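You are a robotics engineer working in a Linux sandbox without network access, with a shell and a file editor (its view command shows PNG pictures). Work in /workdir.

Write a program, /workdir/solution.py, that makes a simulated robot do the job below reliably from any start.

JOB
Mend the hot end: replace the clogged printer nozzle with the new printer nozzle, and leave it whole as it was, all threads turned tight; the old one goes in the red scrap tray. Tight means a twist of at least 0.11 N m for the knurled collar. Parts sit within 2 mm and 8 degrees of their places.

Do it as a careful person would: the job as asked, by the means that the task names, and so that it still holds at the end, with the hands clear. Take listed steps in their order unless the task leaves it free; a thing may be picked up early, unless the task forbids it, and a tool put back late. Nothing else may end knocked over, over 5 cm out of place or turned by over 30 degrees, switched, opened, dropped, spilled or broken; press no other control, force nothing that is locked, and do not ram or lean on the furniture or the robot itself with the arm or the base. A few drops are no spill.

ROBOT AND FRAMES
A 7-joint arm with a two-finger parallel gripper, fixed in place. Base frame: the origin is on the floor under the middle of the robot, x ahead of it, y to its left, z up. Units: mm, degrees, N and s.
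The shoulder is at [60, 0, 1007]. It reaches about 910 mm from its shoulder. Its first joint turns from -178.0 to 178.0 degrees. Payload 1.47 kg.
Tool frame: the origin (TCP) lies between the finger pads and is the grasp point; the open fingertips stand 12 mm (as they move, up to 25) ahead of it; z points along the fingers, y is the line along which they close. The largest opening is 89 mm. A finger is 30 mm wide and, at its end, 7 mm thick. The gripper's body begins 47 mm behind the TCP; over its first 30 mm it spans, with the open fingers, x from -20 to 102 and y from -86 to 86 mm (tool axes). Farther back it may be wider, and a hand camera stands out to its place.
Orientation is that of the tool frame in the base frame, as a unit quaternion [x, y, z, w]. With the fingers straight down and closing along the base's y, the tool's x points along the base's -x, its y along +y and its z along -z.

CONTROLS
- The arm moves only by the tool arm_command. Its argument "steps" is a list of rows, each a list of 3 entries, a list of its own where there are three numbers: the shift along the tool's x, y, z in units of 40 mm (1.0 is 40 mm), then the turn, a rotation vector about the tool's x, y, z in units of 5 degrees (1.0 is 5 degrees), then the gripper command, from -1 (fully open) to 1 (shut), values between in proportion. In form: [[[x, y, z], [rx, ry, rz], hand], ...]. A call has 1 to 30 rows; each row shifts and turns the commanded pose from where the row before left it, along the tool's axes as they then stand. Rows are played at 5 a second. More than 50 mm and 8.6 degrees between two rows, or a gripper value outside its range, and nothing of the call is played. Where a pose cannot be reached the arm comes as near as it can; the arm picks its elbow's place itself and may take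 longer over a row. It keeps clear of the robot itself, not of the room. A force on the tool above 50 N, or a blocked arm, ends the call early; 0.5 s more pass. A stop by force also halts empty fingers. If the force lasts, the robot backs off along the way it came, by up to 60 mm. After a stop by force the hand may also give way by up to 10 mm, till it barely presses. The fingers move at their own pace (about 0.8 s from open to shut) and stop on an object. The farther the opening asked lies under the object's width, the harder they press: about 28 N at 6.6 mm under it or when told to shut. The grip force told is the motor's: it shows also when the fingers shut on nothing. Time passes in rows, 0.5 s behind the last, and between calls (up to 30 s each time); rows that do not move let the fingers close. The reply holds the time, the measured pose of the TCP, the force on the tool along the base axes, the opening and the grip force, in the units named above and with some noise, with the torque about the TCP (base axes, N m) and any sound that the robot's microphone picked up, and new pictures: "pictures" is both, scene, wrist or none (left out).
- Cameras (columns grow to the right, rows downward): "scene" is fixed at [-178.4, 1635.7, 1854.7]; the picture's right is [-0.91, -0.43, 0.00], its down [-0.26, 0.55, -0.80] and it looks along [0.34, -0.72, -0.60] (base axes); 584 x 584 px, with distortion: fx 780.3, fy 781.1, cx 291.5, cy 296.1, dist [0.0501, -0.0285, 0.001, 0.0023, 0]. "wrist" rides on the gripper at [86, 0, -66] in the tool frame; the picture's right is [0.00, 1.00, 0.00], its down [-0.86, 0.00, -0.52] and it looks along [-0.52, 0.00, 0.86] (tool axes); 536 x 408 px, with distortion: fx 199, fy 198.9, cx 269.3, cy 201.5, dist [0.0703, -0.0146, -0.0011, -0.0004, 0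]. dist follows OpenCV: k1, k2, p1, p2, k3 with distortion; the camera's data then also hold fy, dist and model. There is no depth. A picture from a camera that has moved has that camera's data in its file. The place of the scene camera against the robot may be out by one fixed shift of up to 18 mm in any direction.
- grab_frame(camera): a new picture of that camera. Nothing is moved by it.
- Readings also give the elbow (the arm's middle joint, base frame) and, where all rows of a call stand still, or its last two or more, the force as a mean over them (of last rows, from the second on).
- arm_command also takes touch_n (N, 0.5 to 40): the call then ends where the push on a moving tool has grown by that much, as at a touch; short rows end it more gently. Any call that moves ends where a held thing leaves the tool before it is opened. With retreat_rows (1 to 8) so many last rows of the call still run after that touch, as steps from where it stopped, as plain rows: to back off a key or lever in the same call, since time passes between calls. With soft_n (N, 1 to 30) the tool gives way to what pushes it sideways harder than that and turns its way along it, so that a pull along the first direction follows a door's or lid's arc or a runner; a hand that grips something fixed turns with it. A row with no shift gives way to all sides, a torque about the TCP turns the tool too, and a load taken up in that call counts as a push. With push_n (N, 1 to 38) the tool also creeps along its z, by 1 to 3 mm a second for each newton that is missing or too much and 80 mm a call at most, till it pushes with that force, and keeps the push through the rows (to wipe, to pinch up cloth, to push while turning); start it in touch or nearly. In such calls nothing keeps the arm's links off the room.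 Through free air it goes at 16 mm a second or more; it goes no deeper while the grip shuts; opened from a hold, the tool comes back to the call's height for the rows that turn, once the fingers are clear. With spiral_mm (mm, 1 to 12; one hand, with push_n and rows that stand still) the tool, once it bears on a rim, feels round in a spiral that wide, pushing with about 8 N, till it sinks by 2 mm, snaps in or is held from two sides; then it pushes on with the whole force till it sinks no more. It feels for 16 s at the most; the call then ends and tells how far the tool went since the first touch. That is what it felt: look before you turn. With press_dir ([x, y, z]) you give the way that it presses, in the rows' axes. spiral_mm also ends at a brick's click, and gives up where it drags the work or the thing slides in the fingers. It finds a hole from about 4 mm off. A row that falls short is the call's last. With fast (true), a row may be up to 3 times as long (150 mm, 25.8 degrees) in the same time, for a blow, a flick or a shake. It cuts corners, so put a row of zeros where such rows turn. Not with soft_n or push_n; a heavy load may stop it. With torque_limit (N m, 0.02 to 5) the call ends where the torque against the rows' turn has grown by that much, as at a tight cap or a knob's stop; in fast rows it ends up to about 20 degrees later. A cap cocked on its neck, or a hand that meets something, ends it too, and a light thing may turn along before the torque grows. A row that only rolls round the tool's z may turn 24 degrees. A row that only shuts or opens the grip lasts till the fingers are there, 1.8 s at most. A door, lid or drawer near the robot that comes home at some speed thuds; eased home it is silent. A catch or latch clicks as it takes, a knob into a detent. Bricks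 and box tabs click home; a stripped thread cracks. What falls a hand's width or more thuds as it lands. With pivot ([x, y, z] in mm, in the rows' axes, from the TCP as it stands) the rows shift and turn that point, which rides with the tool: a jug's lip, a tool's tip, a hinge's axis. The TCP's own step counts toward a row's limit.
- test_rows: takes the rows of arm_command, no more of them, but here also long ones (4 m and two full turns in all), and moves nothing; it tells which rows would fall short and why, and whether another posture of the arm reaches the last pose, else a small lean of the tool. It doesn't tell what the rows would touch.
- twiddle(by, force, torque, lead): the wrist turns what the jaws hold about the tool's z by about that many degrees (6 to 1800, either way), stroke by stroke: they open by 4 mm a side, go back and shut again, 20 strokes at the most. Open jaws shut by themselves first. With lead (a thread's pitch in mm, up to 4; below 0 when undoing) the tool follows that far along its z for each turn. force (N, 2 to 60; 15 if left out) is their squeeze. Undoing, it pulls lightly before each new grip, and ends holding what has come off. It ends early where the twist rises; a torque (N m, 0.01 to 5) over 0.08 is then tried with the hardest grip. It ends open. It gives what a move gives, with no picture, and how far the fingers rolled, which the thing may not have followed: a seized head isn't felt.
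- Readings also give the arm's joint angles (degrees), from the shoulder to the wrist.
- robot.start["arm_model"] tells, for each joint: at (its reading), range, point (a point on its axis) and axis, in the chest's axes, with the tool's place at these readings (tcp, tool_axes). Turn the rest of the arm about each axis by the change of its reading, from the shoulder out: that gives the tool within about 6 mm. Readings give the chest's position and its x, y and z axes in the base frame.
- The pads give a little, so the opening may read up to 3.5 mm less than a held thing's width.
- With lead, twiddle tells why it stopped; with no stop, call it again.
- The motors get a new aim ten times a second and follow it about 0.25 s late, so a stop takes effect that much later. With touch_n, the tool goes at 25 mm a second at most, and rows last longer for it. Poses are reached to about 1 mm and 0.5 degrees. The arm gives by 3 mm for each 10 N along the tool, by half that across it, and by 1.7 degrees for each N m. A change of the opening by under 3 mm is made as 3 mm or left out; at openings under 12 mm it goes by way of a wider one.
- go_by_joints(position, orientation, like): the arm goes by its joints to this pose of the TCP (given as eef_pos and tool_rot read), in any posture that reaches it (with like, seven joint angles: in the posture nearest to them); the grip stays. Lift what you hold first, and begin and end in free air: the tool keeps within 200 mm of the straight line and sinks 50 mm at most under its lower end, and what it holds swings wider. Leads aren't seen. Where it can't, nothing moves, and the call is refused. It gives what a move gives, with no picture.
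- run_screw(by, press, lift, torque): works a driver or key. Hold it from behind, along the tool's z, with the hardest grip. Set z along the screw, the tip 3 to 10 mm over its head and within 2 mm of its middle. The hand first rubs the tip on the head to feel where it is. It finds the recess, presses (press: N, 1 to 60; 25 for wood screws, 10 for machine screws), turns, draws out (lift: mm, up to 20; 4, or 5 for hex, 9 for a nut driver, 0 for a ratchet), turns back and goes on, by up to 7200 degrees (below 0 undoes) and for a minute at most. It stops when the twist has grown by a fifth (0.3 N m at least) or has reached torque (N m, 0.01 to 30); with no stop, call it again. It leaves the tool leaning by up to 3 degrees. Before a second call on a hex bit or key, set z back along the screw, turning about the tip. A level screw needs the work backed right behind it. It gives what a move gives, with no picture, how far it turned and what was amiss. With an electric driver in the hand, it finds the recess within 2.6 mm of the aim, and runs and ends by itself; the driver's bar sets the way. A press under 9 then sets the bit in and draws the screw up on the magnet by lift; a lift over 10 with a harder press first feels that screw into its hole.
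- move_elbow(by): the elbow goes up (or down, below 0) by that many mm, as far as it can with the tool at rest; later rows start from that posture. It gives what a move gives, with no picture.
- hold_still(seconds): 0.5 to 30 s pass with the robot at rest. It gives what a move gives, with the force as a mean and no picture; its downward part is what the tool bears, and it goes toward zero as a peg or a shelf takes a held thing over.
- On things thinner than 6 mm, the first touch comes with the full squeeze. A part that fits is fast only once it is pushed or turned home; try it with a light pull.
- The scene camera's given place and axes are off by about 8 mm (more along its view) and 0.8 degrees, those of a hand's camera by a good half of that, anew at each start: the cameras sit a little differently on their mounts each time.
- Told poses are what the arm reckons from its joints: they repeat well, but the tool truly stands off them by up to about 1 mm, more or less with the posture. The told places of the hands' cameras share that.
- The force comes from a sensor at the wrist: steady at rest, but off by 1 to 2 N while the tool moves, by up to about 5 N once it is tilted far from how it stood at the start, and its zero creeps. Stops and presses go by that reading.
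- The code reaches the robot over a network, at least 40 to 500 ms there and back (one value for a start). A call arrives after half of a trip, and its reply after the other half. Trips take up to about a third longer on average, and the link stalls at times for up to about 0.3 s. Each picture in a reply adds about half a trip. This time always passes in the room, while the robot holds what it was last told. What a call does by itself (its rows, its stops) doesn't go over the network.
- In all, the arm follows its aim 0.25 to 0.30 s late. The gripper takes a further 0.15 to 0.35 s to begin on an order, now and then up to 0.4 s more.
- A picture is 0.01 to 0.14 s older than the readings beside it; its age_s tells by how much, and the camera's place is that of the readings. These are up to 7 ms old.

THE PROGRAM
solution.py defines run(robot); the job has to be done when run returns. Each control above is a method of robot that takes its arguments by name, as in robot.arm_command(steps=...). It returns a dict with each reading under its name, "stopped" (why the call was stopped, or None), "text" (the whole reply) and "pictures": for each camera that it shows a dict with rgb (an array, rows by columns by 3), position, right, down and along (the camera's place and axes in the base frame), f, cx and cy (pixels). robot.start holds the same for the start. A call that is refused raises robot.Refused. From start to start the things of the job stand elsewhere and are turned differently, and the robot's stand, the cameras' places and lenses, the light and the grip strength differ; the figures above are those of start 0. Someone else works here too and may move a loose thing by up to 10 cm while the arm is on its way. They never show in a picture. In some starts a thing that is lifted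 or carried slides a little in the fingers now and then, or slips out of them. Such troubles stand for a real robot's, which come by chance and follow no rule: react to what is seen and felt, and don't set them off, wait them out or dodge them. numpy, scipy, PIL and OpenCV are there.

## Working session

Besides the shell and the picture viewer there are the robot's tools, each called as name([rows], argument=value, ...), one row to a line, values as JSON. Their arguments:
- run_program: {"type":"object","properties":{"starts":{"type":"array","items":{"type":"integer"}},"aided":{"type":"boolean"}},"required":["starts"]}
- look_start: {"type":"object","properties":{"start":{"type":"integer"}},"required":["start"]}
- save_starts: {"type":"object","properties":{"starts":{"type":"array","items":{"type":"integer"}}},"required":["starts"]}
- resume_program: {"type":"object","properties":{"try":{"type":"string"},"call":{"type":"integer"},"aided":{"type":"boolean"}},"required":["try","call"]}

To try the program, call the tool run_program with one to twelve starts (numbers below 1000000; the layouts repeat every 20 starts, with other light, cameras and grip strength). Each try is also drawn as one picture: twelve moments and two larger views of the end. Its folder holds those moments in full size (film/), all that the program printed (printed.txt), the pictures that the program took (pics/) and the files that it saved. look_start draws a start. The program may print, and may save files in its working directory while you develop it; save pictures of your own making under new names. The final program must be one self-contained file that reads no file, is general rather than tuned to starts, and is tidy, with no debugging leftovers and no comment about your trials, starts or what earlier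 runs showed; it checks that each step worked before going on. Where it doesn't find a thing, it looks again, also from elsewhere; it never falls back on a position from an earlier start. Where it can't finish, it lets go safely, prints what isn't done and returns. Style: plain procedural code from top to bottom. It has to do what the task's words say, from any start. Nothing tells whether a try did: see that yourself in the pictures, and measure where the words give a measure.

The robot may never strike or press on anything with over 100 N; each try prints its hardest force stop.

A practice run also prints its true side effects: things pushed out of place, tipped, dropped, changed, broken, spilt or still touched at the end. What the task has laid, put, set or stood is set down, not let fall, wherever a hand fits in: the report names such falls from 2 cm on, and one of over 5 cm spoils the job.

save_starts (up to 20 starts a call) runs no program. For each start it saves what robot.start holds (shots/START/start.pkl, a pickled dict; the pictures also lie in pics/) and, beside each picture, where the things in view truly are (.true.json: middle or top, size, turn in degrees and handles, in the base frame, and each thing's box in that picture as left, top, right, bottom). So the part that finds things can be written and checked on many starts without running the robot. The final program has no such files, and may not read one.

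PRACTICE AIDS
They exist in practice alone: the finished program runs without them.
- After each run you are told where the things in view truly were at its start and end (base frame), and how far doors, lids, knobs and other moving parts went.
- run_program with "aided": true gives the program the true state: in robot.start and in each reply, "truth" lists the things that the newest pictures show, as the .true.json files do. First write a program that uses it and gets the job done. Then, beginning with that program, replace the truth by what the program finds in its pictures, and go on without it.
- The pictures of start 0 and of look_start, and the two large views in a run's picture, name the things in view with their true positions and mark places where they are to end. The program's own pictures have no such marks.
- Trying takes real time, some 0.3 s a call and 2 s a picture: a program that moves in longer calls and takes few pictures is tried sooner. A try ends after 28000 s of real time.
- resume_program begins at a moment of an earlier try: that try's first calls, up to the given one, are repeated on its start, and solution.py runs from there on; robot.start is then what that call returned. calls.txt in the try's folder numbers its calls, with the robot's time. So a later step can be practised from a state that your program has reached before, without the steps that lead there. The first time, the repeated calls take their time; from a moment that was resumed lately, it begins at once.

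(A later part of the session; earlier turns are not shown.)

View /workdir/runs/064_start149/film.png

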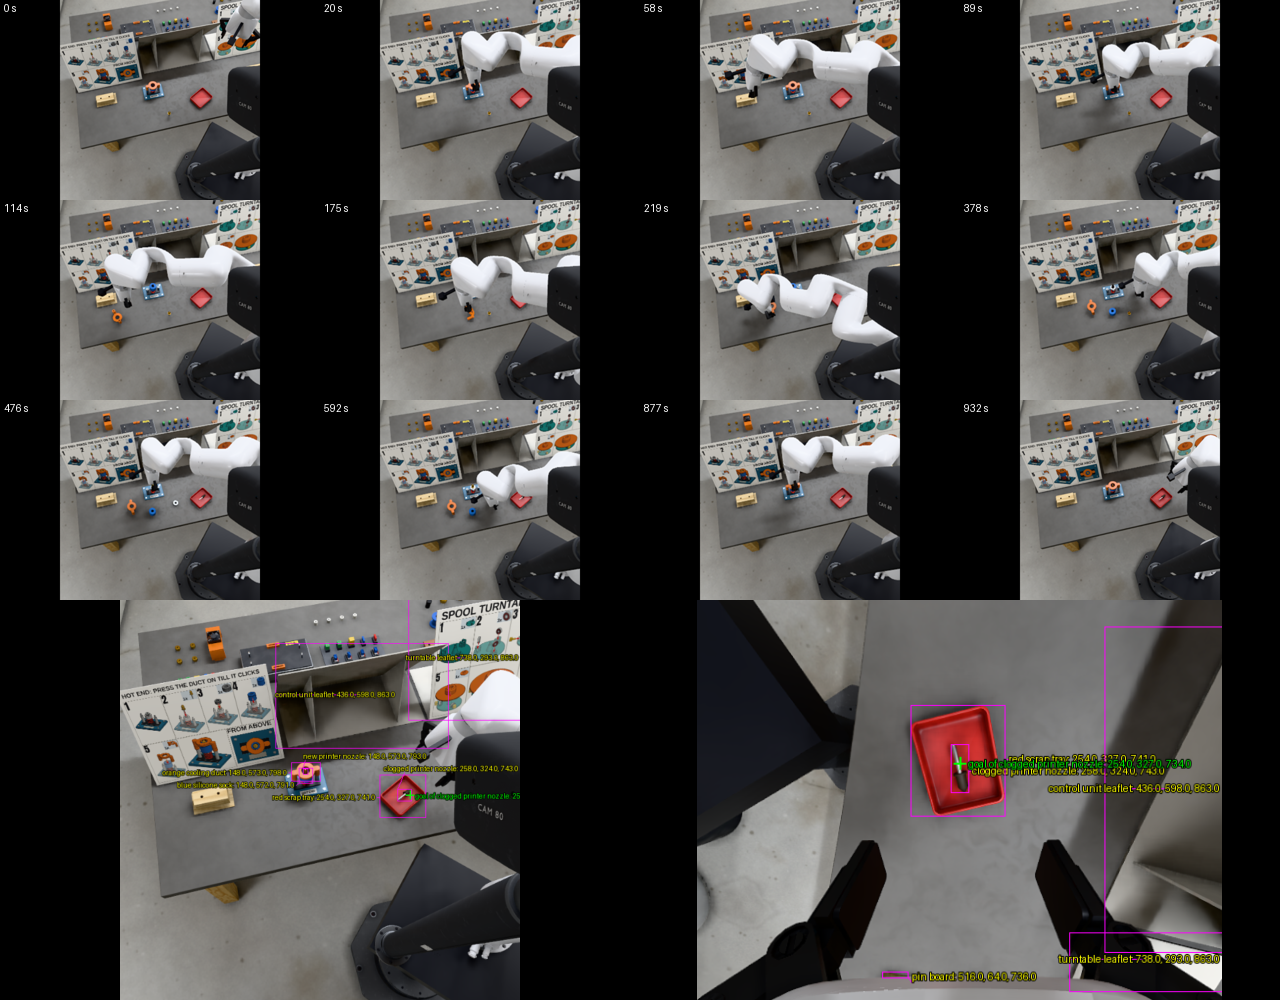

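View /workdir/runs/064_start159/film.png

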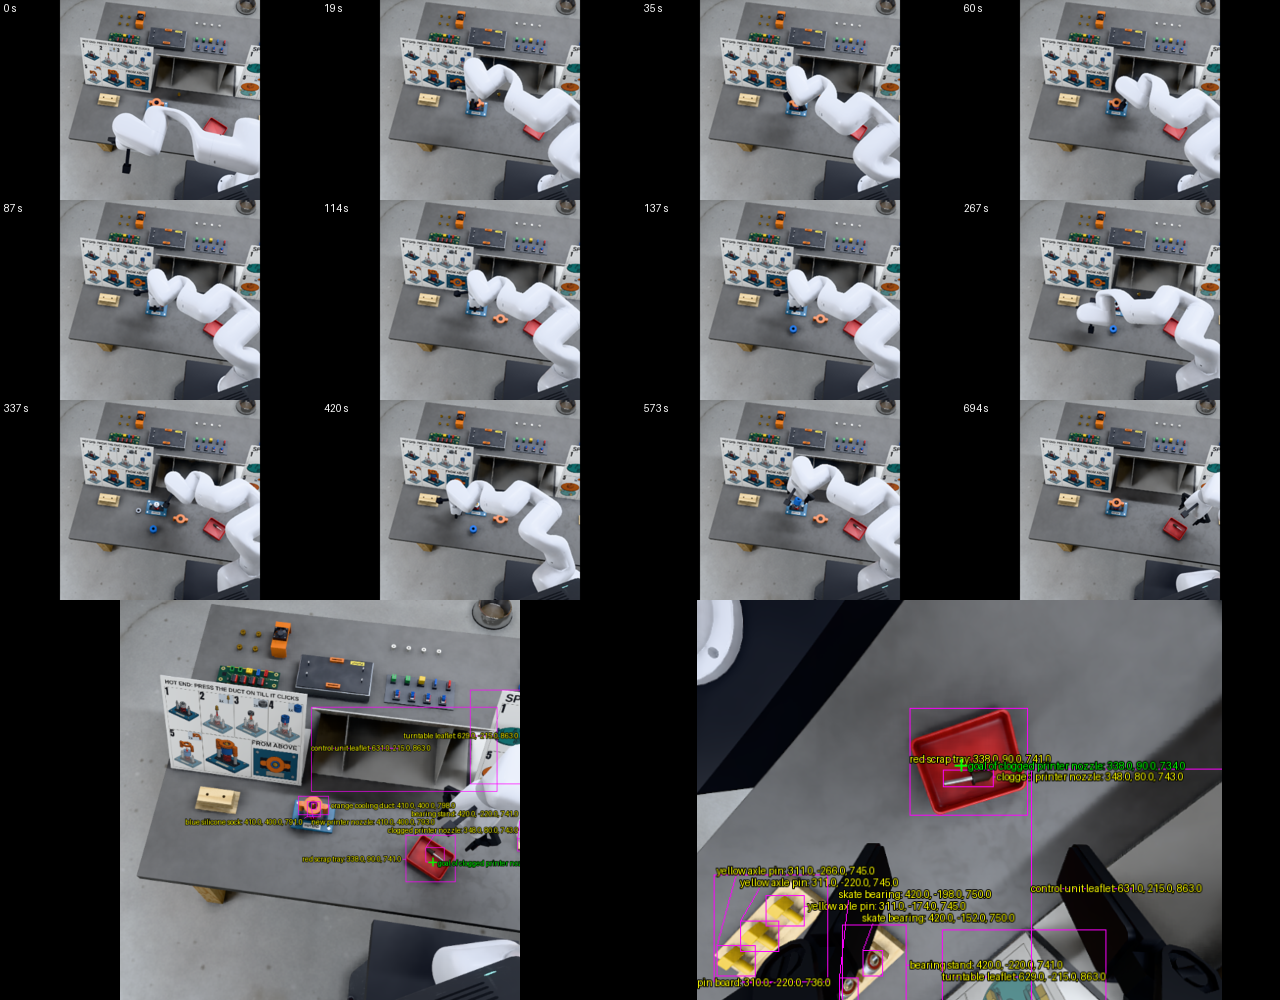

